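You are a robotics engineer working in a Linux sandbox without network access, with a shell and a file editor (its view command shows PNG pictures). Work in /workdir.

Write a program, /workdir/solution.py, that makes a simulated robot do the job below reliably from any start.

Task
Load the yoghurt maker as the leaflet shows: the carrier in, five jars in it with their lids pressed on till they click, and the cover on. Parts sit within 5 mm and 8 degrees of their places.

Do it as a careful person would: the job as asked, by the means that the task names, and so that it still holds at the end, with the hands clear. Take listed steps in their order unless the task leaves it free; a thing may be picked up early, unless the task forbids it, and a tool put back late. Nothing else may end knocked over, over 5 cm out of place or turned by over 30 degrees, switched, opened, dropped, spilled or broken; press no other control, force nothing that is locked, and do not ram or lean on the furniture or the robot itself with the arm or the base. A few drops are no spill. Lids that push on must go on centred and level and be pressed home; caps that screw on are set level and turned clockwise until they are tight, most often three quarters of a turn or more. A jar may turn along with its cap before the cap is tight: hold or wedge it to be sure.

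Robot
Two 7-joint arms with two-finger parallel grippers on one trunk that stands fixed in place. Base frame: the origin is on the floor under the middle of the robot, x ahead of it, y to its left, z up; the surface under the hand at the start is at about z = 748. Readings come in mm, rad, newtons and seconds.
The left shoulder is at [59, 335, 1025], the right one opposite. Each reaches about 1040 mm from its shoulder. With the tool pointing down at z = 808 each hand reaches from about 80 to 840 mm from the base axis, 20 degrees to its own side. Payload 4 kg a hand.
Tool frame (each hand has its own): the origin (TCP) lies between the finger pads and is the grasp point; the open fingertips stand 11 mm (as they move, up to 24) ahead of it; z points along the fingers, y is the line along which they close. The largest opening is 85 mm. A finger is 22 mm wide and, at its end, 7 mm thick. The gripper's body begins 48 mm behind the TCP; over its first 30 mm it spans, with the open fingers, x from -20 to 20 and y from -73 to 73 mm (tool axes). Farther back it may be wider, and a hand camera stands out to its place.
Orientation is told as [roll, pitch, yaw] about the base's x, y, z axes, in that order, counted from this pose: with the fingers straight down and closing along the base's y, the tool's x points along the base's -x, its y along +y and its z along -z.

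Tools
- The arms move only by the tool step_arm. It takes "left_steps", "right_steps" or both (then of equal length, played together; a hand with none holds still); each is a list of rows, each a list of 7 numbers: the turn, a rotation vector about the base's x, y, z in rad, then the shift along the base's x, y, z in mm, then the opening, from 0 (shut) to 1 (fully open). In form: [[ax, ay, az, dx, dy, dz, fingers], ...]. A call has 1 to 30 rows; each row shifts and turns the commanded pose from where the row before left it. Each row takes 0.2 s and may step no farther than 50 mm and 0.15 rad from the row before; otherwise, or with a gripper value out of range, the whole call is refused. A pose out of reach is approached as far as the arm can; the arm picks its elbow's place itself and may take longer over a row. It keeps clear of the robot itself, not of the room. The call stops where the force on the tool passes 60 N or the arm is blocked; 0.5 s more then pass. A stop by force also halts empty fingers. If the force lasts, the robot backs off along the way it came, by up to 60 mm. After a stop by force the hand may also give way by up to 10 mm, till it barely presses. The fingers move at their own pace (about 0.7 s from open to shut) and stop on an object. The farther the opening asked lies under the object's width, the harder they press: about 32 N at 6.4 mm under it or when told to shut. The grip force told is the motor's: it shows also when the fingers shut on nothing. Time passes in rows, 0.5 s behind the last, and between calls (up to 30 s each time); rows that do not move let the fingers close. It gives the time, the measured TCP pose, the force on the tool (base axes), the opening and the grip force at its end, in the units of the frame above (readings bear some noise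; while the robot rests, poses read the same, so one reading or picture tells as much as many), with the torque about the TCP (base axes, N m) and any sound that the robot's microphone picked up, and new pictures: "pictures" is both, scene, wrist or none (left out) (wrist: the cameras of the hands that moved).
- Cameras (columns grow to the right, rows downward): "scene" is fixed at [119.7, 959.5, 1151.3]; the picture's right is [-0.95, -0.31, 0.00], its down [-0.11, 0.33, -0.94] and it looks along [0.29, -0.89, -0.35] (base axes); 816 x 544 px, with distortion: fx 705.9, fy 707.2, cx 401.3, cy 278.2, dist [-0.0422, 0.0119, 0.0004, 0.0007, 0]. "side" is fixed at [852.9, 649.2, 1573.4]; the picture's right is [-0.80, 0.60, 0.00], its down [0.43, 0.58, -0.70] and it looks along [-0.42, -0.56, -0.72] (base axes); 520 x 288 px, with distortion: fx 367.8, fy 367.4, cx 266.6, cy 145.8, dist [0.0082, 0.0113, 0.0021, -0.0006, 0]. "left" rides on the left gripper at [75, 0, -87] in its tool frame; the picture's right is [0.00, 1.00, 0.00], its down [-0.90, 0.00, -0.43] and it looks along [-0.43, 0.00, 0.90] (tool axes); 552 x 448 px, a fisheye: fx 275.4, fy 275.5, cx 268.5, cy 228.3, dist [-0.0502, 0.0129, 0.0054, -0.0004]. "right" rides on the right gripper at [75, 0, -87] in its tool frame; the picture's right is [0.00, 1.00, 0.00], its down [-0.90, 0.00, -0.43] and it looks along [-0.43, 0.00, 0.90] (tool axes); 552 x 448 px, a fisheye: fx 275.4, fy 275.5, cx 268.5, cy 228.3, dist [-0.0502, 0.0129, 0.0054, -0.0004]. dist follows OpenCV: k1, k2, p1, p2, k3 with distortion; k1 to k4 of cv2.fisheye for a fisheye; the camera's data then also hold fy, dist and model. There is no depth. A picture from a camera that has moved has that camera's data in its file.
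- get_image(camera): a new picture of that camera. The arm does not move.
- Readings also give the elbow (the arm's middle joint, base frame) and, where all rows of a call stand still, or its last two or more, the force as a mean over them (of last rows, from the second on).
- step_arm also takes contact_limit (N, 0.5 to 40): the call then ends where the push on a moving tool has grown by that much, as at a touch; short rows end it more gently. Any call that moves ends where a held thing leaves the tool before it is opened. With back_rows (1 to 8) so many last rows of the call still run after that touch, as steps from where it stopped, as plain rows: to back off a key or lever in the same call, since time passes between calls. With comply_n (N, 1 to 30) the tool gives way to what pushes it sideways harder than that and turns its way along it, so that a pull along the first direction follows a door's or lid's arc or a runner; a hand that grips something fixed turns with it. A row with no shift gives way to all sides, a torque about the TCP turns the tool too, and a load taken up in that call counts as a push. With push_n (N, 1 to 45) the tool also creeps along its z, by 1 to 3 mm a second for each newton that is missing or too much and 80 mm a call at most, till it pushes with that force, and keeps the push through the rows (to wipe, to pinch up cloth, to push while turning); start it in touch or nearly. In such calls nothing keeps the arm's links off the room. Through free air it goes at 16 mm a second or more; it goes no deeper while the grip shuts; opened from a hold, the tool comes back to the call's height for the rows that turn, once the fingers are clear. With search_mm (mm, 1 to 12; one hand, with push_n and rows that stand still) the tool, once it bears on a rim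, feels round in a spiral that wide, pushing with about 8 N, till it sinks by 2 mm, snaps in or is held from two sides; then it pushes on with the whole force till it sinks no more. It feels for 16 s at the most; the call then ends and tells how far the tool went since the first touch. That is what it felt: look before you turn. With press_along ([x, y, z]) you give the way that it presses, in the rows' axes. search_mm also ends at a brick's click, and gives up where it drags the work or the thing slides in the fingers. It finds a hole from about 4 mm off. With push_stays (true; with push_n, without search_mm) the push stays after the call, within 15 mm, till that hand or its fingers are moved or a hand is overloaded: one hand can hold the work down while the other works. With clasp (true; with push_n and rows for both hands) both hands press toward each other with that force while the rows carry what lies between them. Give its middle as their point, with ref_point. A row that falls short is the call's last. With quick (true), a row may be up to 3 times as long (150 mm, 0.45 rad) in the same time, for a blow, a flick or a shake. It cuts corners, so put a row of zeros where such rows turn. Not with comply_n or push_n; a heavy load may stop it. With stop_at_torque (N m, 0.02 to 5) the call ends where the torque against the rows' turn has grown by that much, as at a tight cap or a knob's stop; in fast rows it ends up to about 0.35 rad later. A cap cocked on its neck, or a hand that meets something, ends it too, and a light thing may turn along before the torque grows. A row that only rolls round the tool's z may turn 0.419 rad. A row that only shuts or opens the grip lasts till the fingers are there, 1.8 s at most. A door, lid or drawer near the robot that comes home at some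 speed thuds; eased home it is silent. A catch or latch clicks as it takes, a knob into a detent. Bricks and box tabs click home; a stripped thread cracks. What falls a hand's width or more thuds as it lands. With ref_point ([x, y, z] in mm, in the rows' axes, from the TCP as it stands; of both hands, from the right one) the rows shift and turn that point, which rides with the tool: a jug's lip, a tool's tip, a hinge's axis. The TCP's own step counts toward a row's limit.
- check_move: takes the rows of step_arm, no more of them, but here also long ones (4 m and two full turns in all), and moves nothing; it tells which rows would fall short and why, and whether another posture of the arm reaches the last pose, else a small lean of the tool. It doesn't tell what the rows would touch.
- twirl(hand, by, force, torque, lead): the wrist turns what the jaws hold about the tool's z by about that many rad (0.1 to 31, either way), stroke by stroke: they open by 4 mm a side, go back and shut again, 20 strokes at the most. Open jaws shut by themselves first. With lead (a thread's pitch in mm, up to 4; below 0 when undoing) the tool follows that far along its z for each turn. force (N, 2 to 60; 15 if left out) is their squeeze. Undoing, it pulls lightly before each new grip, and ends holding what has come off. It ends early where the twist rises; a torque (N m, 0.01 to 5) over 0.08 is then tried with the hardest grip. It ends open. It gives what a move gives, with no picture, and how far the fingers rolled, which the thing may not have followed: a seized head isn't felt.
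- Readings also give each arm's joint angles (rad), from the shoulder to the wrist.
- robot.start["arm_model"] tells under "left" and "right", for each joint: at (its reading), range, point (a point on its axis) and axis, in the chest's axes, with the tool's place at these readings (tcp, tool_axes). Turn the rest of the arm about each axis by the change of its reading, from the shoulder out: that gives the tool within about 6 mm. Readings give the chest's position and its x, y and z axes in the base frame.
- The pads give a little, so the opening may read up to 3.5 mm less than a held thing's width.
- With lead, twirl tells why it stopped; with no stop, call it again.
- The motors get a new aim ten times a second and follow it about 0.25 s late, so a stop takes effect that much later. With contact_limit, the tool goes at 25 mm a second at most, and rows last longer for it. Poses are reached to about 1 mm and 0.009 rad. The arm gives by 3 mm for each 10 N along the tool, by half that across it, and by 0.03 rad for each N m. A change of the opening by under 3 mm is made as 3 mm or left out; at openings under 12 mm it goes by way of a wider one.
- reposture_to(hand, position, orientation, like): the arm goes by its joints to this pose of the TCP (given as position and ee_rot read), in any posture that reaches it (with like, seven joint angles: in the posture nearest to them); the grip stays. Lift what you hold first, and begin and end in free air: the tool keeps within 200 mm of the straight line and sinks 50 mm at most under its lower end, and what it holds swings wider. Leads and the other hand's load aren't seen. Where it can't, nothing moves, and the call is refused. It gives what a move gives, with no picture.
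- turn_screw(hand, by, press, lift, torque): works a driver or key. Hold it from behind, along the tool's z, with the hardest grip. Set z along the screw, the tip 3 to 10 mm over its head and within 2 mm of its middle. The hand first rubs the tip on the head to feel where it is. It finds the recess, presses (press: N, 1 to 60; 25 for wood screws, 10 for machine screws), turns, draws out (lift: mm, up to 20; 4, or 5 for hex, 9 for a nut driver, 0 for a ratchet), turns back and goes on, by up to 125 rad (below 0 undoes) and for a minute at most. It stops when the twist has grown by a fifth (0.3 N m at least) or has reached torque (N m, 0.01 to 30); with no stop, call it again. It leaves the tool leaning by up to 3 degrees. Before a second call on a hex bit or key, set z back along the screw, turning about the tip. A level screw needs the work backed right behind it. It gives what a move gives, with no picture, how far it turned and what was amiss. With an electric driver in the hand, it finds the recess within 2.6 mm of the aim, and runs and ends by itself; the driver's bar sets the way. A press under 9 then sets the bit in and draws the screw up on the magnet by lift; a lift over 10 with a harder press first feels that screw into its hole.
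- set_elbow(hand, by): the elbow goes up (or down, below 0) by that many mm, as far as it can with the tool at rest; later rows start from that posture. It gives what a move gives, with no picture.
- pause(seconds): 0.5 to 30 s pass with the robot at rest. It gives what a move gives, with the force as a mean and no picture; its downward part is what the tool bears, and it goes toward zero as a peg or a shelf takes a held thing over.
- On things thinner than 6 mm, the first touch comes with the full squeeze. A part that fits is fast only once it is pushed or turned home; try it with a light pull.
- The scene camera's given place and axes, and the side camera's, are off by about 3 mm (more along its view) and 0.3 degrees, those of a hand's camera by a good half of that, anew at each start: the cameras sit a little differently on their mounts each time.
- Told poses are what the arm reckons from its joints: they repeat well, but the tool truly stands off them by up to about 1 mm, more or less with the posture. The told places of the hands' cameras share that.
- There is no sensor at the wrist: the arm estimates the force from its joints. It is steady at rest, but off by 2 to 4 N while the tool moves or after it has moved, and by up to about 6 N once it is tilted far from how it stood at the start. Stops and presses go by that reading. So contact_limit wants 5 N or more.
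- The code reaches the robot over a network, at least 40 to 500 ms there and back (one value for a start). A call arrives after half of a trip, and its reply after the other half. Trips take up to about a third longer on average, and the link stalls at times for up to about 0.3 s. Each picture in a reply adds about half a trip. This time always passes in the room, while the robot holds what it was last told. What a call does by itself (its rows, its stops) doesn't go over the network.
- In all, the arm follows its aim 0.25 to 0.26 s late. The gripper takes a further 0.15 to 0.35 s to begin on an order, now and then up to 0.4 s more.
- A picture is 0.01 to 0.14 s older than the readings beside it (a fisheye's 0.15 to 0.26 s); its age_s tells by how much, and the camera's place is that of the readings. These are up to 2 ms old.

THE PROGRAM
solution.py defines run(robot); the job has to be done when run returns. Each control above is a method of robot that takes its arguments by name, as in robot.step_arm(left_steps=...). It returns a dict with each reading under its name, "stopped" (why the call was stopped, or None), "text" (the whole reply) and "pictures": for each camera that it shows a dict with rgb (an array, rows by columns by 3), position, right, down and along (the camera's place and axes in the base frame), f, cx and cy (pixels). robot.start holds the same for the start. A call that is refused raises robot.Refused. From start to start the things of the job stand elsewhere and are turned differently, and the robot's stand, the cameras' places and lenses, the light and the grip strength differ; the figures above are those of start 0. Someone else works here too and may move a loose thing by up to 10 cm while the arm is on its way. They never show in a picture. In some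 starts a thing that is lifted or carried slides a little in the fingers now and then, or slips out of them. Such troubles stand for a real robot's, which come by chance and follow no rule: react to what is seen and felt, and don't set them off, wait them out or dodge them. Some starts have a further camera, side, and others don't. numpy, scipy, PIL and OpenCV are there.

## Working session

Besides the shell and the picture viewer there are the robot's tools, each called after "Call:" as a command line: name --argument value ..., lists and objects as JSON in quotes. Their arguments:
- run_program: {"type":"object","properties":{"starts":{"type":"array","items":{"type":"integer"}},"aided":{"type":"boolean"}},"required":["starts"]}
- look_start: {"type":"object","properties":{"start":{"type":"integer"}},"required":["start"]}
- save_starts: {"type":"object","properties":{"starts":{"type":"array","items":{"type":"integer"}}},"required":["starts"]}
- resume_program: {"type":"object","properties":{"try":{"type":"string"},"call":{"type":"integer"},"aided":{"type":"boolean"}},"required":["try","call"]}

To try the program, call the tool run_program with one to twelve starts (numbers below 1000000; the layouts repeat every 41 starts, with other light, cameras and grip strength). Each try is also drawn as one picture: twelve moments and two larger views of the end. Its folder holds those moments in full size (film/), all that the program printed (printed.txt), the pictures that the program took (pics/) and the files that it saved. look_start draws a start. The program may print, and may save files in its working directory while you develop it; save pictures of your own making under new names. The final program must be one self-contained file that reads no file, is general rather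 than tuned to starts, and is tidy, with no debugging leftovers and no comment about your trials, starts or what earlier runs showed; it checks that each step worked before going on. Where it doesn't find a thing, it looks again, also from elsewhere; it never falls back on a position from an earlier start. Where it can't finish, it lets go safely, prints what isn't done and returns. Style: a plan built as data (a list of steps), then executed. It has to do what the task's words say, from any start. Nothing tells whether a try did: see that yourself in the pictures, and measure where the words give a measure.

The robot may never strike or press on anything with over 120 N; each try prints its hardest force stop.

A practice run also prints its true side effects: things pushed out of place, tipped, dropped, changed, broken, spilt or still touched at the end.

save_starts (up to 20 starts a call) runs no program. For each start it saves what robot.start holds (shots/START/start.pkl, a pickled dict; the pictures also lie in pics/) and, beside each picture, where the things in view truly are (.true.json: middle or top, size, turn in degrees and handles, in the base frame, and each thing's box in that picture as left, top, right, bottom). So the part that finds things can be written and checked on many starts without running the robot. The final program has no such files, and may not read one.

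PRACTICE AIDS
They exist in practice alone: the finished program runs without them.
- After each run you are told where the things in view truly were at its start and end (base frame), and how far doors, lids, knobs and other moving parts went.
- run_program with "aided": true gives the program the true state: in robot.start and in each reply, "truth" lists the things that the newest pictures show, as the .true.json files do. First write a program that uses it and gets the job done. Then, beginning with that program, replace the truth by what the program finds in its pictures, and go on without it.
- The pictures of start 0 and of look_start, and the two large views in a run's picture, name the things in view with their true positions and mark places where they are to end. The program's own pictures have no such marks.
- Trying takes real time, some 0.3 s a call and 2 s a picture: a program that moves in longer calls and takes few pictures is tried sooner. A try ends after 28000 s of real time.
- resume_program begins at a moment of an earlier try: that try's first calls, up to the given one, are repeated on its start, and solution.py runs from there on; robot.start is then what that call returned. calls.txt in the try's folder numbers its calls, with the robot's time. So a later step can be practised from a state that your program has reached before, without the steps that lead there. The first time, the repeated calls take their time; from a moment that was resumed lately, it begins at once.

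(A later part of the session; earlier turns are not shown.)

```bash
cd /workdir && cat dev/p1_geom.py dev/p2_vision.py
```

```text
"""Loads the yoghurt maker: the carrier, five jars, their lids and the cover.

Lengths are in mm and angles in rad, in the robot's base frame. The hand cameras find the
things; every step is checked by sight and touch, and tried again where it did not work.
"""
from contextlib import suppress
from copy import copy
from dataclasses import dataclass, field, replace
from functools import lru_cache
from itertools import product
from math import radians

import cv2
import numpy as np
from scipy import ndimage
from scipy.spatial.transform import Rotation

UP = np.array([0.0, 0.0, 1.0])
TABLE, BOARD = 748.0, 760.0
HANDS = ("left", "right")
OPEN = 85


# ---------------------------------------------------------------- the things

@dataclass(frozen=True)
class Shape:
    colour: str         # the layer of a picture in which the thing shows
    outline: tuple      # the cylinder that shows in it: radius, from height, to height
    solid: tuple = ()   # the tubes that a hand keeps clear of: outer and inner radius, height
    width: float = 0    # between the pads when it is held
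    tips: float = 0     # height of the fingertips' lowest corner when it is held
    bite: float = 0     # how far the fingertips then reach past its axis


SHAPES = {
    "board": Shape("yellow", (0, 0, 0)),
    "base": Shape("pale", (108, 11, 49), ((108, 0, 22), (108, 100, 58))),
    "carrier": Shape("purple", (97.6, 0, 4), ((97, 0, 3), (10, 0, 50)), 19.6, 23, 5),
    "jar": Shape("pale", (24.8, 6, 54), ((27, 0, 68),), 53.8, 38, 5),
    "lid": Shape("purple", (28, 0, 14), ((28.5, 0, 15),), 56.7, 2.5),
    "cover": Shape("purple", (15.5, 68, 81), ((108, 0, 60), (16, 0, 81)), 31.6, 63),
}
RAISED_LID = replace(SHAPES["lid"], colour="vivid", outline=(27.6, 2, 15))   # against the carrier
BOARD_SIZE = np.array([340.0, 840.0])
HOLE_RADIUS, HOLE_RING, HOLE_PITCH = 28.2, 62.0, radians(72)
COVER_RIM = (106.5, 2.0)                 # radius and height of the cover's purple ring
LABEL_HALF = 22                          # degrees from the middle of the base's label to its ends
SEAT = {"carrier": 42, "jar": 22, "lid": 81, "cover": 50}   # heights above the base's foot
RIM = {"carrier": 16, "jar": 23, "lid": 9, "cover": 8}      # how much higher a thing sits that misses


@dataclass(eq=False)
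class Thing:
    kind: str
    foot: np.ndarray                     # middle of its bottom
    axis: np.ndarray = field(default_factory=UP.copy)
    yaw: float = 0.0                     # toward a hole of the carrier, or the base's label
    support: float = 0.0                 # share of its outline that the pictures bear out
    misses: int = 0                      # how often a picture failed to show it at its place

    @property
    def shape(self):
        return RAISED_LID if self.kind == "lid" and self.foot[2] > BOARD + 30 else SHAPES[self.kind]

    @property
    def radius(self):
        return self.shape.solid[0][0]

    @property
    def wide(self):
        return self.radius > 50

    @property
    def tilt(self):
        return float(np.arccos(np.clip(self.axis[2], -1, 1)))

    @property
    def middle(self):
        """Middle of the part that shows in the pictures."""
        return self.at(np.mean(self.shape.outline[1:]))

    @property
    def lying(self):
        return self.tilt > radians(55)

    @property
    def bottom(self):
        """Height of its lowest point."""
        return min(self.foot[2], self.at(self.shape.solid[0][2])[2]) - self.radius * np.sin(self.tilt)

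    @property
    def top(self):
        """Height of its highest point."""
        return max(self.at(top)[2] + radius * np.sin(self.tilt) for radius, _, top in self.shape.solid)

    def at(self, height):
        return self.foot + height * self.axis

    def holes(self):
        return [self.foot + HOLE_RING * bearing(self.yaw + i * HOLE_PITCH) for i in range(5)]


def laid_jar(place, yaw):
    """A jar that lies on this place with its mouth toward the yaw."""
    jar = Thing("jar", place, bearing(yaw), yaw)
    return replace(jar, foot=2 * place - jar.middle + jar.radius * UP)


def unit(v):
    return v / (np.linalg.norm(v, axis=-1, keepdims=True) + 1e-9)


def bearing(angle):
    """The level unit vector, or vectors, at this angle from the x axis."""
    return np.stack([np.cos(angle), np.sin(angle), np.zeros_like(angle)], -1)


def azimuth(v):
    return float(np.arctan2(v[1], v[0]))


def wrap(angle, period=2 * np.pi):
    return (angle + period / 2) % period - period / 2


def apart(a, b):
    """Distance as seen from above."""
    return float(np.hypot(a[0] - b[0], a[1] - b[1]))


def at_height(point, z):
    return np.array([point[0], point[1], z])


def turn(rotation_vector):
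    return Rotation.from_rotvec(rotation_vector).as_matrix()


def upright_to(axis):
    """The shortest rotation that takes the vertical to this axis."""
    hinge = np.cross(UP, axis) + [1e-7, 0, 0]
    return turn(unit(hinge) * np.arccos(np.clip(axis[2], -1, 1)))


def inside(board, points):
    """How far within the board's edges these points lie, as seen from above."""
    local = (points - board.foot) @ turn(board.yaw * UP)
    return np.min(BOARD_SIZE / 2 - np.abs(local[..., :2]), -1)


def on_edge(thing, board):
    """Whether the thing is so near the board's edge that this may prop it up."""
    return -thing.radius - 15 < inside(board, thing.middle) < 8


def behind(board, points):
    """How far beyond the board's far edge, where the leaflet stands, these points lie."""
    return (points - board.foot) @ bearing(board.yaw) - BOARD_SIZE[0] / 2


def clearance(points, things):
    """The least distance from any of these points to any of the things; below 0 inside one."""
    least = np.inf
    for thing in things:
        height = (points - thing.foot) @ thing.axis
        radius = np.linalg.norm(points - thing.at(height[:, None]), axis=1)
        for outer, inner, top in thing.shape.solid:
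            beside = np.maximum(radius - outer, inner - radius) if inner else radius - outer
            beyond = np.maximum(height - top, -height)
            distance = np.hypot(beside.clip(0), beyond.clip(0)) + np.maximum(beside, beyond).clip(None, 0)
            least = min(least, distance.min())
    return least


# ---------------------------------------------------------------- the hand

CAMERA = np.array([75.0, 0.0, -87.0])    # in the tool's frame


@dataclass(eq=False)
class Pose:
    place: np.ndarray
    axes: np.ndarray

    def world(self, points):
        return np.asarray(points) @ self.axes.T + self.place

    def local(self, points):
        return (np.asarray(points) - self.place) @ self.axes

    def shifted(self, by):
        return Pose(self.place + by, self.axes)


def attitude(heading, lean):
    """Tool axes with the camera on the side of the heading and the fingers leaning that way."""
    return turn([0, 0, heading]) @ turn([0, -lean, 0]) @ np.diag([1.0, -1.0, -1.0])


def heading_of(axes):
    return azimuth(np.cross(UP, axes[:, 1]))


def carried(thing, before, after):
    """The thing as it stands once the hand that holds it has gone from one pose to the other."""
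    spin = after.axes @ before.axes.T
    return replace(thing, foot=after.world(before.local(thing.foot)), axis=spin @ thing.axis,
                   yaw=azimuth(spin @ bearing(thing.yaw)))


def fingertip(gap):
    """How far the fingertips stand ahead of the TCP at this opening."""
    return np.sqrt(57.15 ** 2 - (gap / 2 - 4.9) ** 2) - 32.5


@lru_cache(maxsize=None)
def finger_blocks(gap):
    """Surface points of the convex blocks that make up fingers and palm, in the tool's frame."""
    half, tip = gap / 2, fingertip(gap)
    sections = [  # from and to: z, half width along x, least and greatest y
        ((tip, 11, half, half + 7), (tip - 36, 11, half, half + 12)),
        ((tip - 36, 13.5, half, half + 20), (tip - 57, 19.5, half, half + 32)),
        ((tip - 44, 19.5, half - 2, half + 22), (-62, 19.5, 5, 30)),
        ((tip - 57, 14, half, half + 32), (-95, 14, 30, 66)),
        ((-48, 20, 0, 22), (-80, 36, 0, 42)),
    ]
    along, across, out = np.meshgrid(np.linspace(0, 1, 6), [-1, 0, 1], [0, 0.5, 1])
    blocks = []
    for first, last in sections:
        z, wide, inner, outer = (a + (b - a) * along for a, b in zip(first, last))
        points = np.stack([across * wide, inner + out * (outer - inner), z], -1).reshape(-1, 3)
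        blocks += [points, points * [1, -1, 1]]
    return blocks


@lru_cache(maxsize=None)
def hand_points(gap):
    """Surface points of fingers, palm, wrist and camera, in the tool's frame."""
    ring = bearing(np.arange(12) * np.pi / 6)
    wrist = [48 * ring + z * UP for z in range(-100, -370, -24)]
    camera = [CAMERA + 24 * ring + z * UP for z in (10, -10, -30)]
    return np.concatenate(finger_blocks(gap) + wrist + camera)


def grip_pose(thing, heading, lean):
    """The pose in which a hand holds the thing; heading and lean count from the thing's own."""
    shape = thing.shape
    axes = upright_to(thing.axis) @ attitude(thing.yaw + heading, lean)
    pinch = [-4 if lean >= 0 else 4, 0, fingertip(shape.width) - shape.bite]
    height = shape.tips + shape.bite * np.cos(lean) + 7 * abs(np.sin(lean))
    return Pose(thing.at(height) - axes @ pinch, axes)
# ---------------------------------------------------------------- pictures


class View:
    """A picture of a hand camera: its lens, and layers that tell how purple or pale it is."""

    def __init__(self, picture, tool, gap, mount):
        self.tool, self.gap, self.eye = tool, gap, tool.world(mount)
        self.axes = np.array([picture[k] for k in ("right", "down", "along")], float)
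        self.focal = np.array([picture["f"], picture["fy"]])
        self.centre = np.array([picture["cx"], picture["cy"]]) - 0.5
        self.distortion = np.append(picture["dist"][::-1], 1.0)
        self.rgb = cv2.GaussianBlur(np.asarray(picture["rgb"], np.float32), (0, 0), 0.6)
        red, green, blue = np.moveaxis(self.rgb, -1, 0)
        purple = red + blue - 2 * green
        self.layers = {"purple": np.clip(3 * purple / (red + green + blue + 25), -0.1, 1.2),
                       "vivid": np.clip(purple / 100, 0, None),
                       "pale": (np.minimum(green, blue) - red / 2) / 90,
                       "yellow": (green - blue) / 70,
                       "light": np.log(green + 15)}
        rows, columns = np.indices(red.shape)
        self.clear = np.uint8(np.hypot(columns - self.centre[0], rows - self.centre[1]) < 281)
        for block in finger_blocks(round(gap)):
            self.hide(tool.world(block), margin=4)

    def project(self, points):
        q = (points - self.eye) @ self.axes.T
        off = np.hypot(q[..., 0], q[..., 1]) + 1e-9
        angle = np.minimum(np.arctan2(off, q[..., 2]), 1.5)
        bent = angle * np.polyval(self.distortion, angle ** 2)
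        return q[..., :2] * (bent / off)[..., None] * self.focal + self.centre

    def hide(self, points, margin):
        """Leaves out the part of the picture that these points enclose."""
        hull = cv2.convexHull(np.int32(np.round(self.project(points))))
        cv2.fillPoly(self.clear, [hull], 0)
        cv2.polylines(self.clear, [hull], True, 0, 2 * margin)

    def without(self, things):
        """This view, but for the parts of it that these things cover."""
        view = copy(self)
        view.clear = self.clear.copy()
        for thing in things:
            for radius, _, top in thing.shape.solid:
                ends = [circle(thing.at(height), thing.axis, radius, 24) for height in (0, top)]
                view.hide(np.concatenate(ends), margin=2)
        return view

    def shows(self, points):
        return np.isfinite(self.read("pale", self.project(points)))

    def colours(self, pixels):
        return cv2.remap(self.rgb, np.float32(pixels), None, cv2.INTER_LINEAR)

    def read(self, layer, pixels):
        """The layer at these pixels; nan where they are hidden."""
        where = [pixels[..., 1], pixels[..., 0]]
        values = ndimage.map_coordinates(self.layers[layer], where, order=1)
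        return np.where(ndimage.map_coordinates(self.clear, where, order=0) > 0, values, np.nan)


def circle(centre, axis, radius, count):
    angles = np.arange(count) * 2 * np.pi / count
    return centre + radius * bearing(angles) @ upright_to(axis).T


def polyline(corners, count):
    """Evenly spaced points along the lines that join the corners."""
    knots = np.append(0, np.cumsum(np.linalg.norm(np.diff(corners, axis=0), axis=1)))
    along = (np.arange(count) + 0.5) * knots[-1] / count
    return np.stack([np.interp(along, knots, column) for column in np.transpose(corners)], -1)


def silhouette(thing, radius, low, high, eye, count):
    """Points in order round the outline of a cylinder on the thing's axis, as seen from the eye."""
    height = (eye - thing.foot) @ thing.axis
    out = eye - thing.at(height)
    near_end, far_end = (high, low) if height > (low + high) / 2 else (low, high)
    if np.linalg.norm(out) < 1.02 * radius:
        return circle(thing.at(near_end), thing.axis, radius, count)
    toward = unit(out)
    side = np.cross(thing.axis, toward)
    graze = np.arccos(radius / np.linalg.norm(out))
    back = graze if low < height < high else 2 * np.pi - graze
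    angles = np.array([-graze, graze, graze, -graze if low < height < high else back, -graze])
    heights = np.array([far_end, far_end, near_end, near_end, far_end], float)
    lengths = [2 * graze * radius, high - low, abs(angles[3] - graze) * radius, high - low]
    knots = np.append(0, np.cumsum(lengths))
    along = (np.arange(count) + 0.5) * knots[-1] / count
    angle = np.where(along > knots[3], -graze, np.interp(along, knots, angles))[:, None]
    return (thing.foot + np.interp(along, knots, heights)[:, None] * thing.axis
            + radius * (np.cos(angle) * toward + np.sin(angle) * side))


def bore(centre, axis, eye, count=40):
    """Points round the opening that a hole of the carrier shows to the eye."""
    rim = circle(centre, axis, HOLE_RADIUS, count)
    wall_shows = np.sum((eye - rim) * (rim - centre), -1) < 0
    return rim + np.where(wall_shows, 0, SHAPES["carrier"].outline[2])[:, None] * axis


def contours(thing, eye):
    """What a thing shows of itself, as (points, layer, sense).

    The sense is 1 where the layer is high inside the contour, -1 outside it and 0 on it.
    """
    if thing.kind == "board":
        corners = np.array([(1, 1), (-1, 1), (-1, -1), (1, -1), (1, 1)]) * BOARD_SIZE / 2
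        rim = polyline(np.column_stack([corners, np.zeros(5)]), 160)
        return [(thing.foot + rim @ turn(thing.yaw * UP).T, "yellow", 1)]
    outline = silhouette(thing, *thing.shape.outline, eye, 120 if thing.wide else 64)
    found = [(outline, thing.shape.colour, 1)]
    if thing.kind == "carrier":
        level = upright_to(thing.axis)
        found += [(bore(thing.foot + level @ (hole - thing.foot), thing.axis, eye), "purple", -1)
                  for hole in thing.holes()]
< truncated lines 369-393 >
...s=1)
    length = np.linalg.norm(tangent, axis=1) * np.isfinite(response[:, len(steps) // 2])
    response = np.nan_to_num(response).clip(0)
    sharpness = response
    if sense:       # the layer tells which edge is meant, the plain colours where exactly it lies
        response = ndimage.maximum_filter1d(response, 5, axis=1)
        sharpness = np.linalg.norm(ndimage.correlate1d(view.colours(probes), STEP, axis=1), axis=-1)
    before, here, after = sharpness[:, 7:-9], sharpness[:, 8:-8], sharpness[:, 9:-7]
    response, steps = response[:, 8:-8], steps[8:-8]
    merit = ((here >= before) & (here >= after)) * np.sqrt(here) * response.clip(0, 0.5)
    best = np.arange(len(points)), np.argmax(merit * np.exp(-0.5 * (steps / reach) ** 2), 1)
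    between = (before - after)[best] / (2 * np.minimum((before - 2 * here + after)[best], -1e-6))
    strength = np.clip((response[best] - 0.04) / 0.2, 0, 1) * (merit[best] > 0)
    return normals, steps[best[1]] + 0.5 * between.clip(-0.5, 0.5), strength, length


# How far each of x, y, z and the turns about them may be off before a fit; 0 holds it fixed.
SHIFTING = (30, 30, 0, 0, 0, 0)
SLIDING = (30, 30, 0, 0, 0, 0.3)
LEVEL = (30, 30, 5, 0, 0, 0.3)
ROLLING = (30, 30, 1, 0, 0, 0.5)
SINKING = (1, 1, 5, 0, 0, 0)
LOOSE = (30, 30, 30, 0.5, 0.5, 0.5)


def fit(thing, views, freedom, reaches=(8, 5, 3, 2, 2), shows=contours):
    """The thing, moved so that its contours lie on the edges in these views."""
    freedom, moved = np.array(freedom, float), np.zeros(6)
    for reach in (*reaches, 2):
        rows, offsets, weights, lengths = [], [], [], []
        for view in views:
            for points, layer, sense in shows(thing, view.eye):
                normals, offset, strength, length = edges(view, layer, points, sense, reach)
                swing = np.cross(np.eye(3)[:, None], points - thing.middle) / 100
                nudges = np.concatenate([np.eye(3)[:, None] + 0 * points, swing])
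                slopes = np.sum((view.project(points + nudges) - view.project(points)) * normals, -1)
                rows.append(slopes.T * [1, 1, 1, 100, 100, 100])
                offsets.append(offset)
                weights.append(strength * length)
                lengths.append(length)
        if not rows:
            return replace(thing, support=0.0)
        rows, offsets, weights = np.concatenate(rows) * freedom, np.concatenate(offsets), np.concatenate(weights)
        step = np.zeros(6)
        for scale in (reach, reach / 2, reach / 3, reach / 3):
            trust = 0.2 * weights / (1 + ((offsets - rows @ step) / scale) ** 2) ** 2
            step = np.linalg.solve(rows.T * trust @ rows + np.eye(6), rows.T * trust @ offsets - moved)
        support = weights @ np.exp(-0.5 * (offsets - rows @ step) ** 2) / (np.concatenate(lengths).sum() + 15)
        moved += step
        shift, spin = np.split(step * freedom, 2)
        axis = turn(spin) @ thing.axis
        foot = thing.middle + shift + turn(spin) @ (thing.foot - thing.middle)
        thing = replace(thing, foot=foot, axis=axis, yaw=thing.yaw + spin[2], support=support)
    return thing


def best_of(things):
    return max(things, key=lambda thing: thing.support)


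def facing(thing, views):
    """The views that look down on the thing and have its middle clear, the steepest first."""
    def steepness(view):
        return unit(view.eye - thing.middle)[2]

    clear = [view for view in views if view.shows(thing.middle[None])[0] and steepness(view) > 0.61]
    return sorted(clear, key=steepness, reverse=True)


# ---------------------------------------------------------------- finding things

SEEN, SEEN_AGAIN = 0.45, 0.25   # the support from which a thing counts as found, or as still there
CELL = 3.0
AREA = np.stack(np.meshgrid(np.arange(210, 920, CELL), np.arange(-720, 820, CELL), indexing="ij"), -1)


def plan_view(views, layer, z):
    """The layer as a map of the level z over AREA, averaged over the views; nan where unseen."""
    points = np.dstack([AREA, np.full(AREA.shape[:2], z)])
    total, count = np.zeros(AREA.shape[:2]), np.zeros(AREA.shape[:2])
    for view in views:
        values = view.read(layer, view.project(points))
        weight = np.clip(unit(view.eye - points)[..., 2] - 0.55, 0, 1) * np.isfinite(values)
        total += np.nan_to_num(values) * weight
        count += weight
    return np.where(count > 0.02, total / (count + 1e-9), np.nan)


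def local_mean(image, kernel):
    """For each cell of a map, the mean over the kernel laid round it."""
    kernel = np.float32(kernel)
    seen = cv2.filter2D(np.float32(np.isfinite(image)), -1, kernel)
    return cv2.filter2D(np.float32(np.nan_to_num(image)), -1, kernel) / np.maximum(seen, 0.6 * kernel.sum())


def ring_mean(image, inner, outer):
    size = int(outer / CELL) + 1
    radius = np.hypot(*np.mgrid[-size:size + 1, -size:size + 1]) * CELL
    return local_mean(image, (radius >= inner) & (radius <= outer))


def find_board(views):
    """The board, which is yellower than the table round it."""
    image = np.nan_to_num(plan_view(views, "yellow", BOARD))
    image /= np.percentile(image, 94)
    size = np.int32(BOARD_SIZE / CELL)
    score = ndimage.uniform_filter(np.clip(image - 0.6, 0, 0.3), size, mode="constant") ** 2
    for axis, way in ((0, 1), (0, -1), (1, 1), (1, -1)):
        inner, outer = np.roll(image, -4 * way, axis), np.roll(image, 4 * way, axis)
        edge = np.clip(inner - outer - 0.04, 0, 0.15) * (inner > 0.55)
        edge = ndimage.uniform_filter(edge, (5, size[1]) if axis == 0 else (size[0], 5))
        score *= np.roll(edge, way * size[axis] // 2, axis) + 0.005
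    middle = at_height(AREA.reshape(-1, 2)[score.argmax()], BOARD)
    guesses = [Thing("board", middle, yaw=yaw) for yaw in (-0.03, 0.03)]
    return best_of(fit(guess, views, (10, 10, 0, 0, 0, 0.05)) for guess in guesses)


def likely_places(kind, views, most, lift=0):
    """Places where the views look like a thing of this kind, so far above the board; the best first."""
    shape = Thing(kind, (BOARD + lift) * UP).shape
    radius, low, high = shape.outline
    level = BOARD + lift + {"base": 54, "jar": 22}.get(kind, (low + high) / 2)
    image = plan_view(views, shape.colour, level)
    body = (radius - 12, radius - 2) if kind == "base" else (0, 0.85 * radius)
    score = ring_mean(image, *body) - ring_mean(image, radius + 4, radius + 14)
    if kind == "cover" and not lift:
        image = plan_view(views, "purple", BOARD + COVER_RIM[1])
        rim = ring_mean(image, COVER_RIM[0] - 4, COVER_RIM[0] + 4) - ring_mean(image, 85, 97)
        score = np.minimum(score, 8 * rim)
    peaks = (score == ndimage.maximum_filter(score, int(max(radius, 30) / CELL))) & (score > 0.12)
    return [at_height(p, BOARD + lift) for p in AREA[peaks][np.argsort(-score[peaks])[:most]]]


def hole_yaw(carrier, views):
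    """The direction of one of the carrier's holes, from the rhythm of purple round its ring."""
    angles = np.linspace(0, 2 * np.pi, 120, endpoint=False)
    ring = circle(carrier.at(2), carrier.axis, HOLE_RING, len(angles))
    values = np.array([v.read("purple", v.project(ring)) for v in views]).reshape(-1, len(angles))
    return float(np.angle(np.nansum((0.4 - values) * np.exp(5j * angles))) / 5)


def label_yaw(base, views):
    """The direction of the purple label on the base's wall; None unless both its ends show."""
    outward = bearing(np.radians(np.arange(360)))
    wall = base.foot + 108 * outward[:, None] + np.arange(16, 44, 3)[:, None] * UP
    total, count = np.zeros(360), np.zeros(360)
    for view in views:
        values = view.read("purple", view.project(wall)).max(1).clip(0, 0.6)
        squarely = np.sum(unit(view.eye - wall[:, 0]) * outward, -1)
        weight = np.clip(squarely - 0.12, 0, 1) ** 2 * np.isfinite(values)
        total += np.nan_to_num(values) * weight
        count += weight
    profile = np.where(count > 0, total / (count + 1e-12), np.nan)
    rise = np.mean([np.roll(profile, -i) - np.roll(profile, i) for i in range(1, 5)], 0)
    ends = np.nan_to_num([np.roll(rise, LABEL_HALF), -np.roll(rise, -LABEL_HALF)])
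    best = ends.prod(0).clip(0) * (ends[0] > 0)
    return wrap(radians(best.argmax())) if ends[:, best.argmax()].min() > 0.18 else None


def mouth_first(jar, views):
    """The lying jar, with its axis toward the end at which the glass neck pales the wood."""
    across = unit(np.cross(UP, jar.axis))

    def paleness(toward):
        spots = np.array([jar.middle + a * toward + b * across
                          for a in (30, 33, 36) for b in (-12, -6, 0, 6, 12)])
        pale = [v.read("pale", v.project(spots)) for v in views if (v.eye - spots[0]) @ toward > -40]
        pale = np.ravel(pale)[np.isfinite(np.ravel(pale))]
        return np.median(pale) if len(pale) else np.nan

    if not paleness(jar.axis) < paleness(-jar.axis):
        return jar
    return replace(jar, foot=2 * jar.middle - jar.foot, axis=-jar.axis)


def settled(thing, views, board):
    """The fitted jar or lid, brought to rest on the board or the table where it is near that."""
    margin, tilt = inside(board, thing.middle), np.degrees(thing.tilt)
    floors = [at_height(thing.middle, z) for z, may_be in ((BOARD, margin > -8), (TABLE, margin < 8)) if may_be]
    rests = []
    if tilt < 20:
        rests += [Thing(thing.kind, floor) for floor in floors]
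    if tilt > 75 and thing.kind == "jar":
        rests += [laid_jar(floor, azimuth(thing.axis)) for floor in floors]
    if tilt > 8 and on_edge(thing, board) or not rests:
        rests.append(replace(thing, foot=thing.foot + (floors[-1][2] - thing.bottom) * UP))
    near = [rest for rest in rests if abs(rest.middle[2] - thing.middle[2]) < 12]
    return best_of([fit(rest, views, SHIFTING, (3, 2)) for rest in near] or [thing])


def identify(kind, place, views, board):
    """The best fit of a thing of this kind near the place, however it stands or lies."""
    guess = Thing(kind, place)
    views = facing(guess, views)[:2 if kind == "base" else None]
    if kind == "carrier":
        guess.yaw = hole_yaw(guess, views)
    if guess.wide:
        found = fit(guess, views, SLIDING)
        return fit(found, views, LOOSE, (5, 3, 2)) if on_edge(found, board) else found
    level = fit(guess, views, (30, 30, 3, 0, 0, 0), (8, 5))
    starts = [level]
    if on_edge(level, board):
        nudges = bearing(board.yaw + np.arange(4) * np.pi / 2)
        downhill = nudges[np.argmin(inside(board, level.middle + nudges))]
        for tilt in np.radians([0, 14, 22]):
            foot = at_height(level.middle, TABLE + level.radius * np.sin(tilt))
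            propped = Thing(kind, foot, np.cos(tilt) * UP + np.sin(tilt) * downhill)
            propped.foot += at_height(level.middle - propped.middle, 0)
            starts.append(fit(propped, views, SHIFTING, (5, 3)))
    found = best_of(fit(start, views, LOOSE, (4, 3, 2)) for start in starts)
    if kind == "jar":
        below = at_height(found.middle, BOARD if inside(board, found.middle) > 0 else TABLE)
        lying = [fit(laid_jar(below, yaw), views, ROLLING, (6, 4, 3, 2)) for yaw in np.arange(4) * np.pi / 4]
        found = best_of([found] + lying)
    if found.lying:
        slid = [replace(found, foot=found.foot + by * found.axis) for by in (-12, -6, 0, 6, 12)]
        found = best_of(fit(start, views, ROLLING, (4, 3, 2)) for start in slid)
    return settled(mouth_first(found, views) if found.lying else found, views, board)


def find(kind, count, views, board, others):
    """Up to so many things of this kind that rest on the board or table, apart from the others."""
    candidates = [identify(kind, p, views, board) for p in likely_places(kind, views, 2 * count + 2)]
    found = []
    for thing in sorted(candidates, key=lambda t: -t.support):
        crowded = any(apart(thing.middle, o.middle) < o.radius + 15 for o in others + found)
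        resting = TABLE - 3 < thing.bottom < BOARD + 3 and behind(board, thing.middle) < 30
        if thing.support > SEEN and resting and not crowded:
            found.append(thing)
    return found[:count]


def leanings(step, most):
    """Unit vectors that spread evenly from the vertical to so many degrees off it."""
    return [np.cos(tilt) * UP + np.sin(tilt) * bearing(angle)
            for tilt in np.radians(np.arange(0, most + 1, step))
            for angle in np.linspace(0, 2 * np.pi, round(360 * np.sin(tilt) / step) or 1, endpoint=False)]


def tumbled(thing, views):
    """The best fit of the thing near its place, whatever it rests on and however it leans."""
    views, guesses = facing(thing, views), []
    for axis in leanings(*((12, 36) if thing.wide else (30, 90 if thing.kind == "jar" else 60))):
        guess = Thing(thing.kind, thing.foot, axis)
        guess.foot = guess.foot + thing.middle - guess.middle
        guess.yaw = hole_yaw(guess, views) if thing.kind == "carrier" else 0.0
        guesses.append(fit(guess, views[:4], LOOSE, (12, 8, 5)))
    guesses.sort(key=lambda guess: -guess.support)
    found = best_of(fit(guess, views, LOOSE, (5, 3, 2)) for guess in guesses[:3])
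    return mouth_first(found, views) if found.lying else found


def find_fallen(kind, views, board, others):
    """A list with a thing of this kind that rests on or against the others, where one shows."""
    _, low, high = SHAPES[kind].outline
    solid = [other for other in others if other.kind != "carrier"]

    def has_room(thing, needed):
        return (clearance(thing.middle[None], solid) > needed and thing.bottom > TABLE - 4
                and inside(board, thing.middle) > -40 and behind(board, thing.middle) < -20)

    most = 12 if kind in ("jar", "lid") else 2
    guesses = [Thing(kind, place) for lift in (15, 50, 90) for place in likely_places(kind, views, most, lift)]
    fits = [tumbled(guess, views) for guess in guesses if has_room(guess, -5)]
    fits = [thing for thing in fits if thing.support > SEEN and has_room(thing, (high - low) / 2 - 5)]
    return [best_of(fits)] if fits else []


def camera_mount(pictures, tool):
    """Where a hand's camera truly sits in the tool's frame, from how it sees the open pads."""
    blend = dict(pictures[-1], rgb=np.mean([p["rgb"] for p in pictures], 0))
    view = View(blend, tool, OPEN, CAMERA)
    view.clear[:] = 1
    half, tip = OPEN / 2, fingertip(OPEN)
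    face = polyline([(11, half, tip), (-11, half, tip), (-11, half, tip - 38.5),
                     (11, half + 1.3, tip - 38.5), (11, half + 1.3, tip)], 64)

    def pads(marker, _eye):
        return [(marker.foot + face * [1, side, 1] @ tool.axes.T, "light", -1) for side in (1, -1)]

    markers = [Thing("lid", tool.world(offset)) for offset in product((-3, 0, 3), (-3, 0, 3), (-5, 0, 5))]
    seen = best_of(fit(marker, [view], (5, 5, 5, 0, 0, 0), (5, 3, 2, 2), pads) for marker in markers)
    return CAMERA - tool.local(seen.foot) if seen.support > 0.4 else tool.local(blend["position"])
```

```bash
cd /workdir && sed -n 112,146p dev/p2_vision.py; cat dev/p3_motion.py
```

```text
    found = [(outline, thing.shape.colour, 1)]
    if thing.kind == "carrier":
        level = upright_to(thing.axis)
        found += [(bore(thing.foot + level @ (hole - thing.foot), thing.axis, eye), "purple", -1)
                  for hole in thing.holes()]
    if thing.kind == "cover":
        found.append((circle(thing.at(COVER_RIM[1]), thing.axis, COVER_RIM[0], 120), "purple", 0))
    return found


TAPS = np.arange(-6, 7) / 2
STEP = -TAPS * np.exp(-TAPS ** 2 / 3)
STEP /= STEP[:6].sum()
RIDGE = np.exp(-TAPS ** 2 / 2) - np.exp(-TAPS ** 2 / 2).mean()
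RIDGE /= RIDGE.clip(0).sum()


def edges(view, layer, points, sense, reach):
    """Looks across a contour for its edge, so many pixels to either side.

    Gives for each point its outward normal, the edge's offset and strength (0 to 1), and the
    length of contour that the point stands for (0 where it is hidden).
    """
    pixels = view.project(points)
    tangent = (np.roll(pixels, -1, 0) - np.roll(pixels, 1, 0)) / 2
    normals = unit(tangent[:, ::-1] * [1, -1])
    normals *= np.sign(np.sum(normals * (pixels - pixels.mean(0))))
    steps = np.arange(-2 * reach - 9, 2 * reach + 10) / 2
    probes = pixels[:, None] + steps[:, None] * normals[:, None]
    response = ndimage.correlate1d(view.read(layer, probes), sense * STEP if sense else 2 * RIDGE, axis=1)
    length = np.linalg.norm(tangent, axis=1) * np.isfinite(response[:, len(steps) // 2])
    response = np.nan_to_num(response).clip(0)
    sharpness = response
    if sense:       # the layer tells which edge is meant, the plain colours where exactly it lies
        response = ndimage.maximum_filter1d(response, 5, axis=1)


# ---------------------------------------------------------------- the arms

class Surprise(Exception):
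    """Something is not as a step expects it."""


TRAVEL = 876.0                  # between places a hand stays above this height at least
SAG = 9.0                       # and its load this much higher, as it may slide down
WRIST = np.array([0.0, 0.0, -309.5])
REACH = (300, 700)              # least and greatest distance of the wrist from the shoulder
REST_PLACE, REST_HEADING = (400, 560, 1040), 0.58                 # of the left hand
REST_JOINTS = [-0.58, 0.3, 0.0, 1.6, 0.0, 1.1, 0.0]
TOLD_AXES = np.diag([-1.0, 1.0, -1.0])                            # at a told orientation of zero
STILL = np.zeros(6)


def rows_between(start, end, pace):
    """Turns and shifts that lead from one pose to the other; the camera never swings round behind."""
    headings = heading_of(start.axes), heading_of(end.axes)
    first, last = (turn(-heading * UP) @ pose.axes for heading, pose in zip(headings, (start, end)))
    tip, swing = Rotation.from_matrix(last @ first.T).as_rotvec(), headings[1] - headings[0]
    shift = end.place - start.place
    count = int(max(np.linalg.norm(shift) / pace, (abs(swing) + np.linalg.norm(tip)) / 0.14)) + 1
    axes = Rotation.from_matrix([turn((headings[0] + share * swing) * UP) @ turn(share * tip) @ first
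                                 for share in np.linspace(0, 1, count + 1)])
    return [np.append(spin, shift / count) for spin in (axes[1:] * axes[:-1].inv()).as_rotvec()]


class Arm:
    """One arm with its hand, its camera and the thing that it holds."""

    def __init__(self, robot, hand):
        self.robot, self.hand, self.side = robot, hand, 1 if hand == "left" else -1
        chest = Pose(np.array(robot.start["chest position"]), np.transpose(robot.start["chest axes"]))
        self.shoulder = chest.world(robot.start["arm_model"][hand]["point"][1])
        self.mount, self.opening, self.altitude = CAMERA, OPEN, TRAVEL
        self.pose = self.gap = self.load = self.open_view = None
        self.heard, self.resting = "", False
        self.note(robot.start)

    def note(self, reply):
        """Takes over the readings of a reply."""
        axes = Rotation.from_euler("xyz", reply[self.hand + "_ee_rot"]).as_matrix() @ TOLD_AXES
        pose = Pose(np.array(reply[self.hand + "_position"]), axes)
        if self.load:
            self.load = carried(self.load, self.pose, pose)
        self.pose, self.gap = pose, reply[self.hand + "_finger_gap"]
        self.heard += str(reply.get("heard", ""))
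        if self.load and self.gap < self.load.shape.width - 8:
            self.load = None
            raise Surprise("it slipped out of the fingers")

    def step(self, moves, **options):
        """Plays these turns and shifts; tells whether they ran to their end."""
        self.resting = False
        for first in range(0, len(moves), 30):
            rows = [[*map(float, move), self.opening / OPEN] for move in moves[first:first + 30]]
            reply = self.robot.step_arm(**{self.hand + "_steps": rows}, **options)
            self.note(reply)
            if reply["stopped"]:
                return False
        return True

    def set_gap(self, opening):
        if opening != self.opening:
            self.opening = opening
            self.step([STILL])

    def move(self, pose):
        """Goes straight to the pose, through free air."""
        for _ in range(3):
            if not self.step(rows_between(self.pose, pose, 30 if self.load else 45) + [STILL]):
                raise Surprise("the arm was stopped on its way")
            askew = Rotation.from_matrix(self.pose.axes @ pose.axes.T).magnitude()
            if np.linalg.norm(self.pose.place - pose.place) < 2.5 and askew < 0.02:
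                return
        raise Surprise("the arm does not get there")

    def feel(self, shift, force, pace):
        """Goes slowly by this shift or till it touches something; gives the way that is left."""
        target = self.pose.shifted(shift)
        for _ in range(4):
            before = self.pose.place
            free = self.step(rows_between(self.pose, target, pace), contact_limit=force)
            if free or np.linalg.norm(self.pose.place - before) < 2:
                break
        return np.linalg.norm(target.place - self.pose.place)

    def lower(self, foot, rim):
        """Lowers the load onto this place; tells whether it is borne there, and not a rim higher."""
        self.feel(foot + (rim + 16) * UP - self.load.foot, 10, 5)
        self.move(self.pose.shifted(at_height(foot - self.load.foot, 0)))
        self.feel((foot[2] - 10 - self.load.foot[2]) * UP, 7, 2)
        short = self.load.foot[2] - foot[2]
        if short > -7 and (short < rim / 2 or short - self.slide() < rim / 2):
            return True
        self.move(self.pose.shifted(8 * UP))
        return False

    def aloft(self, pose):
        """The pose, raised as far as hand and load need to pass over everything."""
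        lift = self.altitude - pose.world(hand_points(round(self.gap)))[:, 2].min()
        if self.load:
            lift = max(lift, self.altitude + SAG - carried(self.load, self.pose, pose).bottom)
        return pose.shifted(max(lift, 0) * UP)

    def rise(self):
        if self.aloft(self.pose).place[2] > self.pose.place[2] + 4:
            self.move(self.aloft(self.pose))

    def travel(self, pose):
        """Goes over the things to the pose, or to above it where it is low."""
        self.rise()
        self.move(self.aloft(pose))

    def rest(self):
        """Takes the hand out of the other's way, and the arm into its usual posture."""
        if self.resting:
            return
        home = Pose(np.multiply(REST_PLACE, [1.0, self.side, 1.0]), attitude(self.side * REST_HEADING, 0))
        told = Rotation.from_matrix(home.axes @ TOLD_AXES).as_euler("xyz")
        self.rise()
        if self.pose.place[2] < home.place[2] - 50:
            halfway = at_height((self.pose.place + home.place) / 2, home.place[2])
            self.step(rows_between(self.pose, Pose(halfway, self.pose.axes), 45))
        for _ in range(2):
            try:
                self.note(self.robot.reposture_to(hand=self.hand, position=home.place.tolist(),
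                                                  orientation=told.tolist(), like=REST_JOINTS))
                break
            except self.robot.Refused:
                self.step(rows_between(self.pose, home, 45))
        self.resting = np.linalg.norm(self.pose.place - home.place) < 30

    def ease(self, pose):
        """How comfortably the arm reaches the pose: above 0 where it does."""
        wrist = pose.world(WRIST) - self.shoulder
        stretch, twist = np.linalg.norm(wrist), abs(heading_of(pose.axes) - azimuth(wrist))
        from_trunk = pose.place[0] - max(220, 120 - self.side * pose.place[1])
        return min(stretch - REACH[0], REACH[1] - stretch, from_trunk, 50 * (2.2 - twist)) / 3

    def picture(self):
        return self.robot.get_image(camera=self.hand)["pictures"][self.hand]

    def look(self):
        return View(self.picture(), self.pose, self.gap, self.mount)

    def pose_with_eye(self, eye, axes):
        return Pose(eye - axes @ self.mount, axes)

    def look_down(self, point, axes):
        """A view from right above the point, with open fingers."""
        self.rise()
        self.set_gap(OPEN)
        self.travel(self.pose_with_eye(point, axes))
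        return self.look()

    def scan(self, poses):
        """Views from these poses, which also tell how the camera sits on the hand."""
        self.set_gap(OPEN)
        shots = []
        for pose in poses:
            self.travel(pose)
            shots.append((self.picture(), self.pose))
        self.mount = camera_mount([picture for picture, _ in shots], self.pose)
        self.open_view = View(*shots[-1], OPEN, self.mount)
        return [View(picture, pose, OPEN, self.mount) for picture, pose in shots]

    def would_see(self, pose, points):
        """Which of these points the camera would see from the pose, past the open fingers."""
        return self.open_view.shows(self.open_view.tool.world(pose.local(points)))

    def slide(self):
        """How far the camera shows the load to have slid down between the fingers."""
        view = self.look()
        lower = [replace(self.load, foot=self.load.foot - by * UP) for by in (0, 7, 14, 21)]
        seen = best_of(fit(thing, [view], SINKING, (4, 3, 2)) for thing in lower)
        return self.load.foot[2] - seen.foot[2]
```

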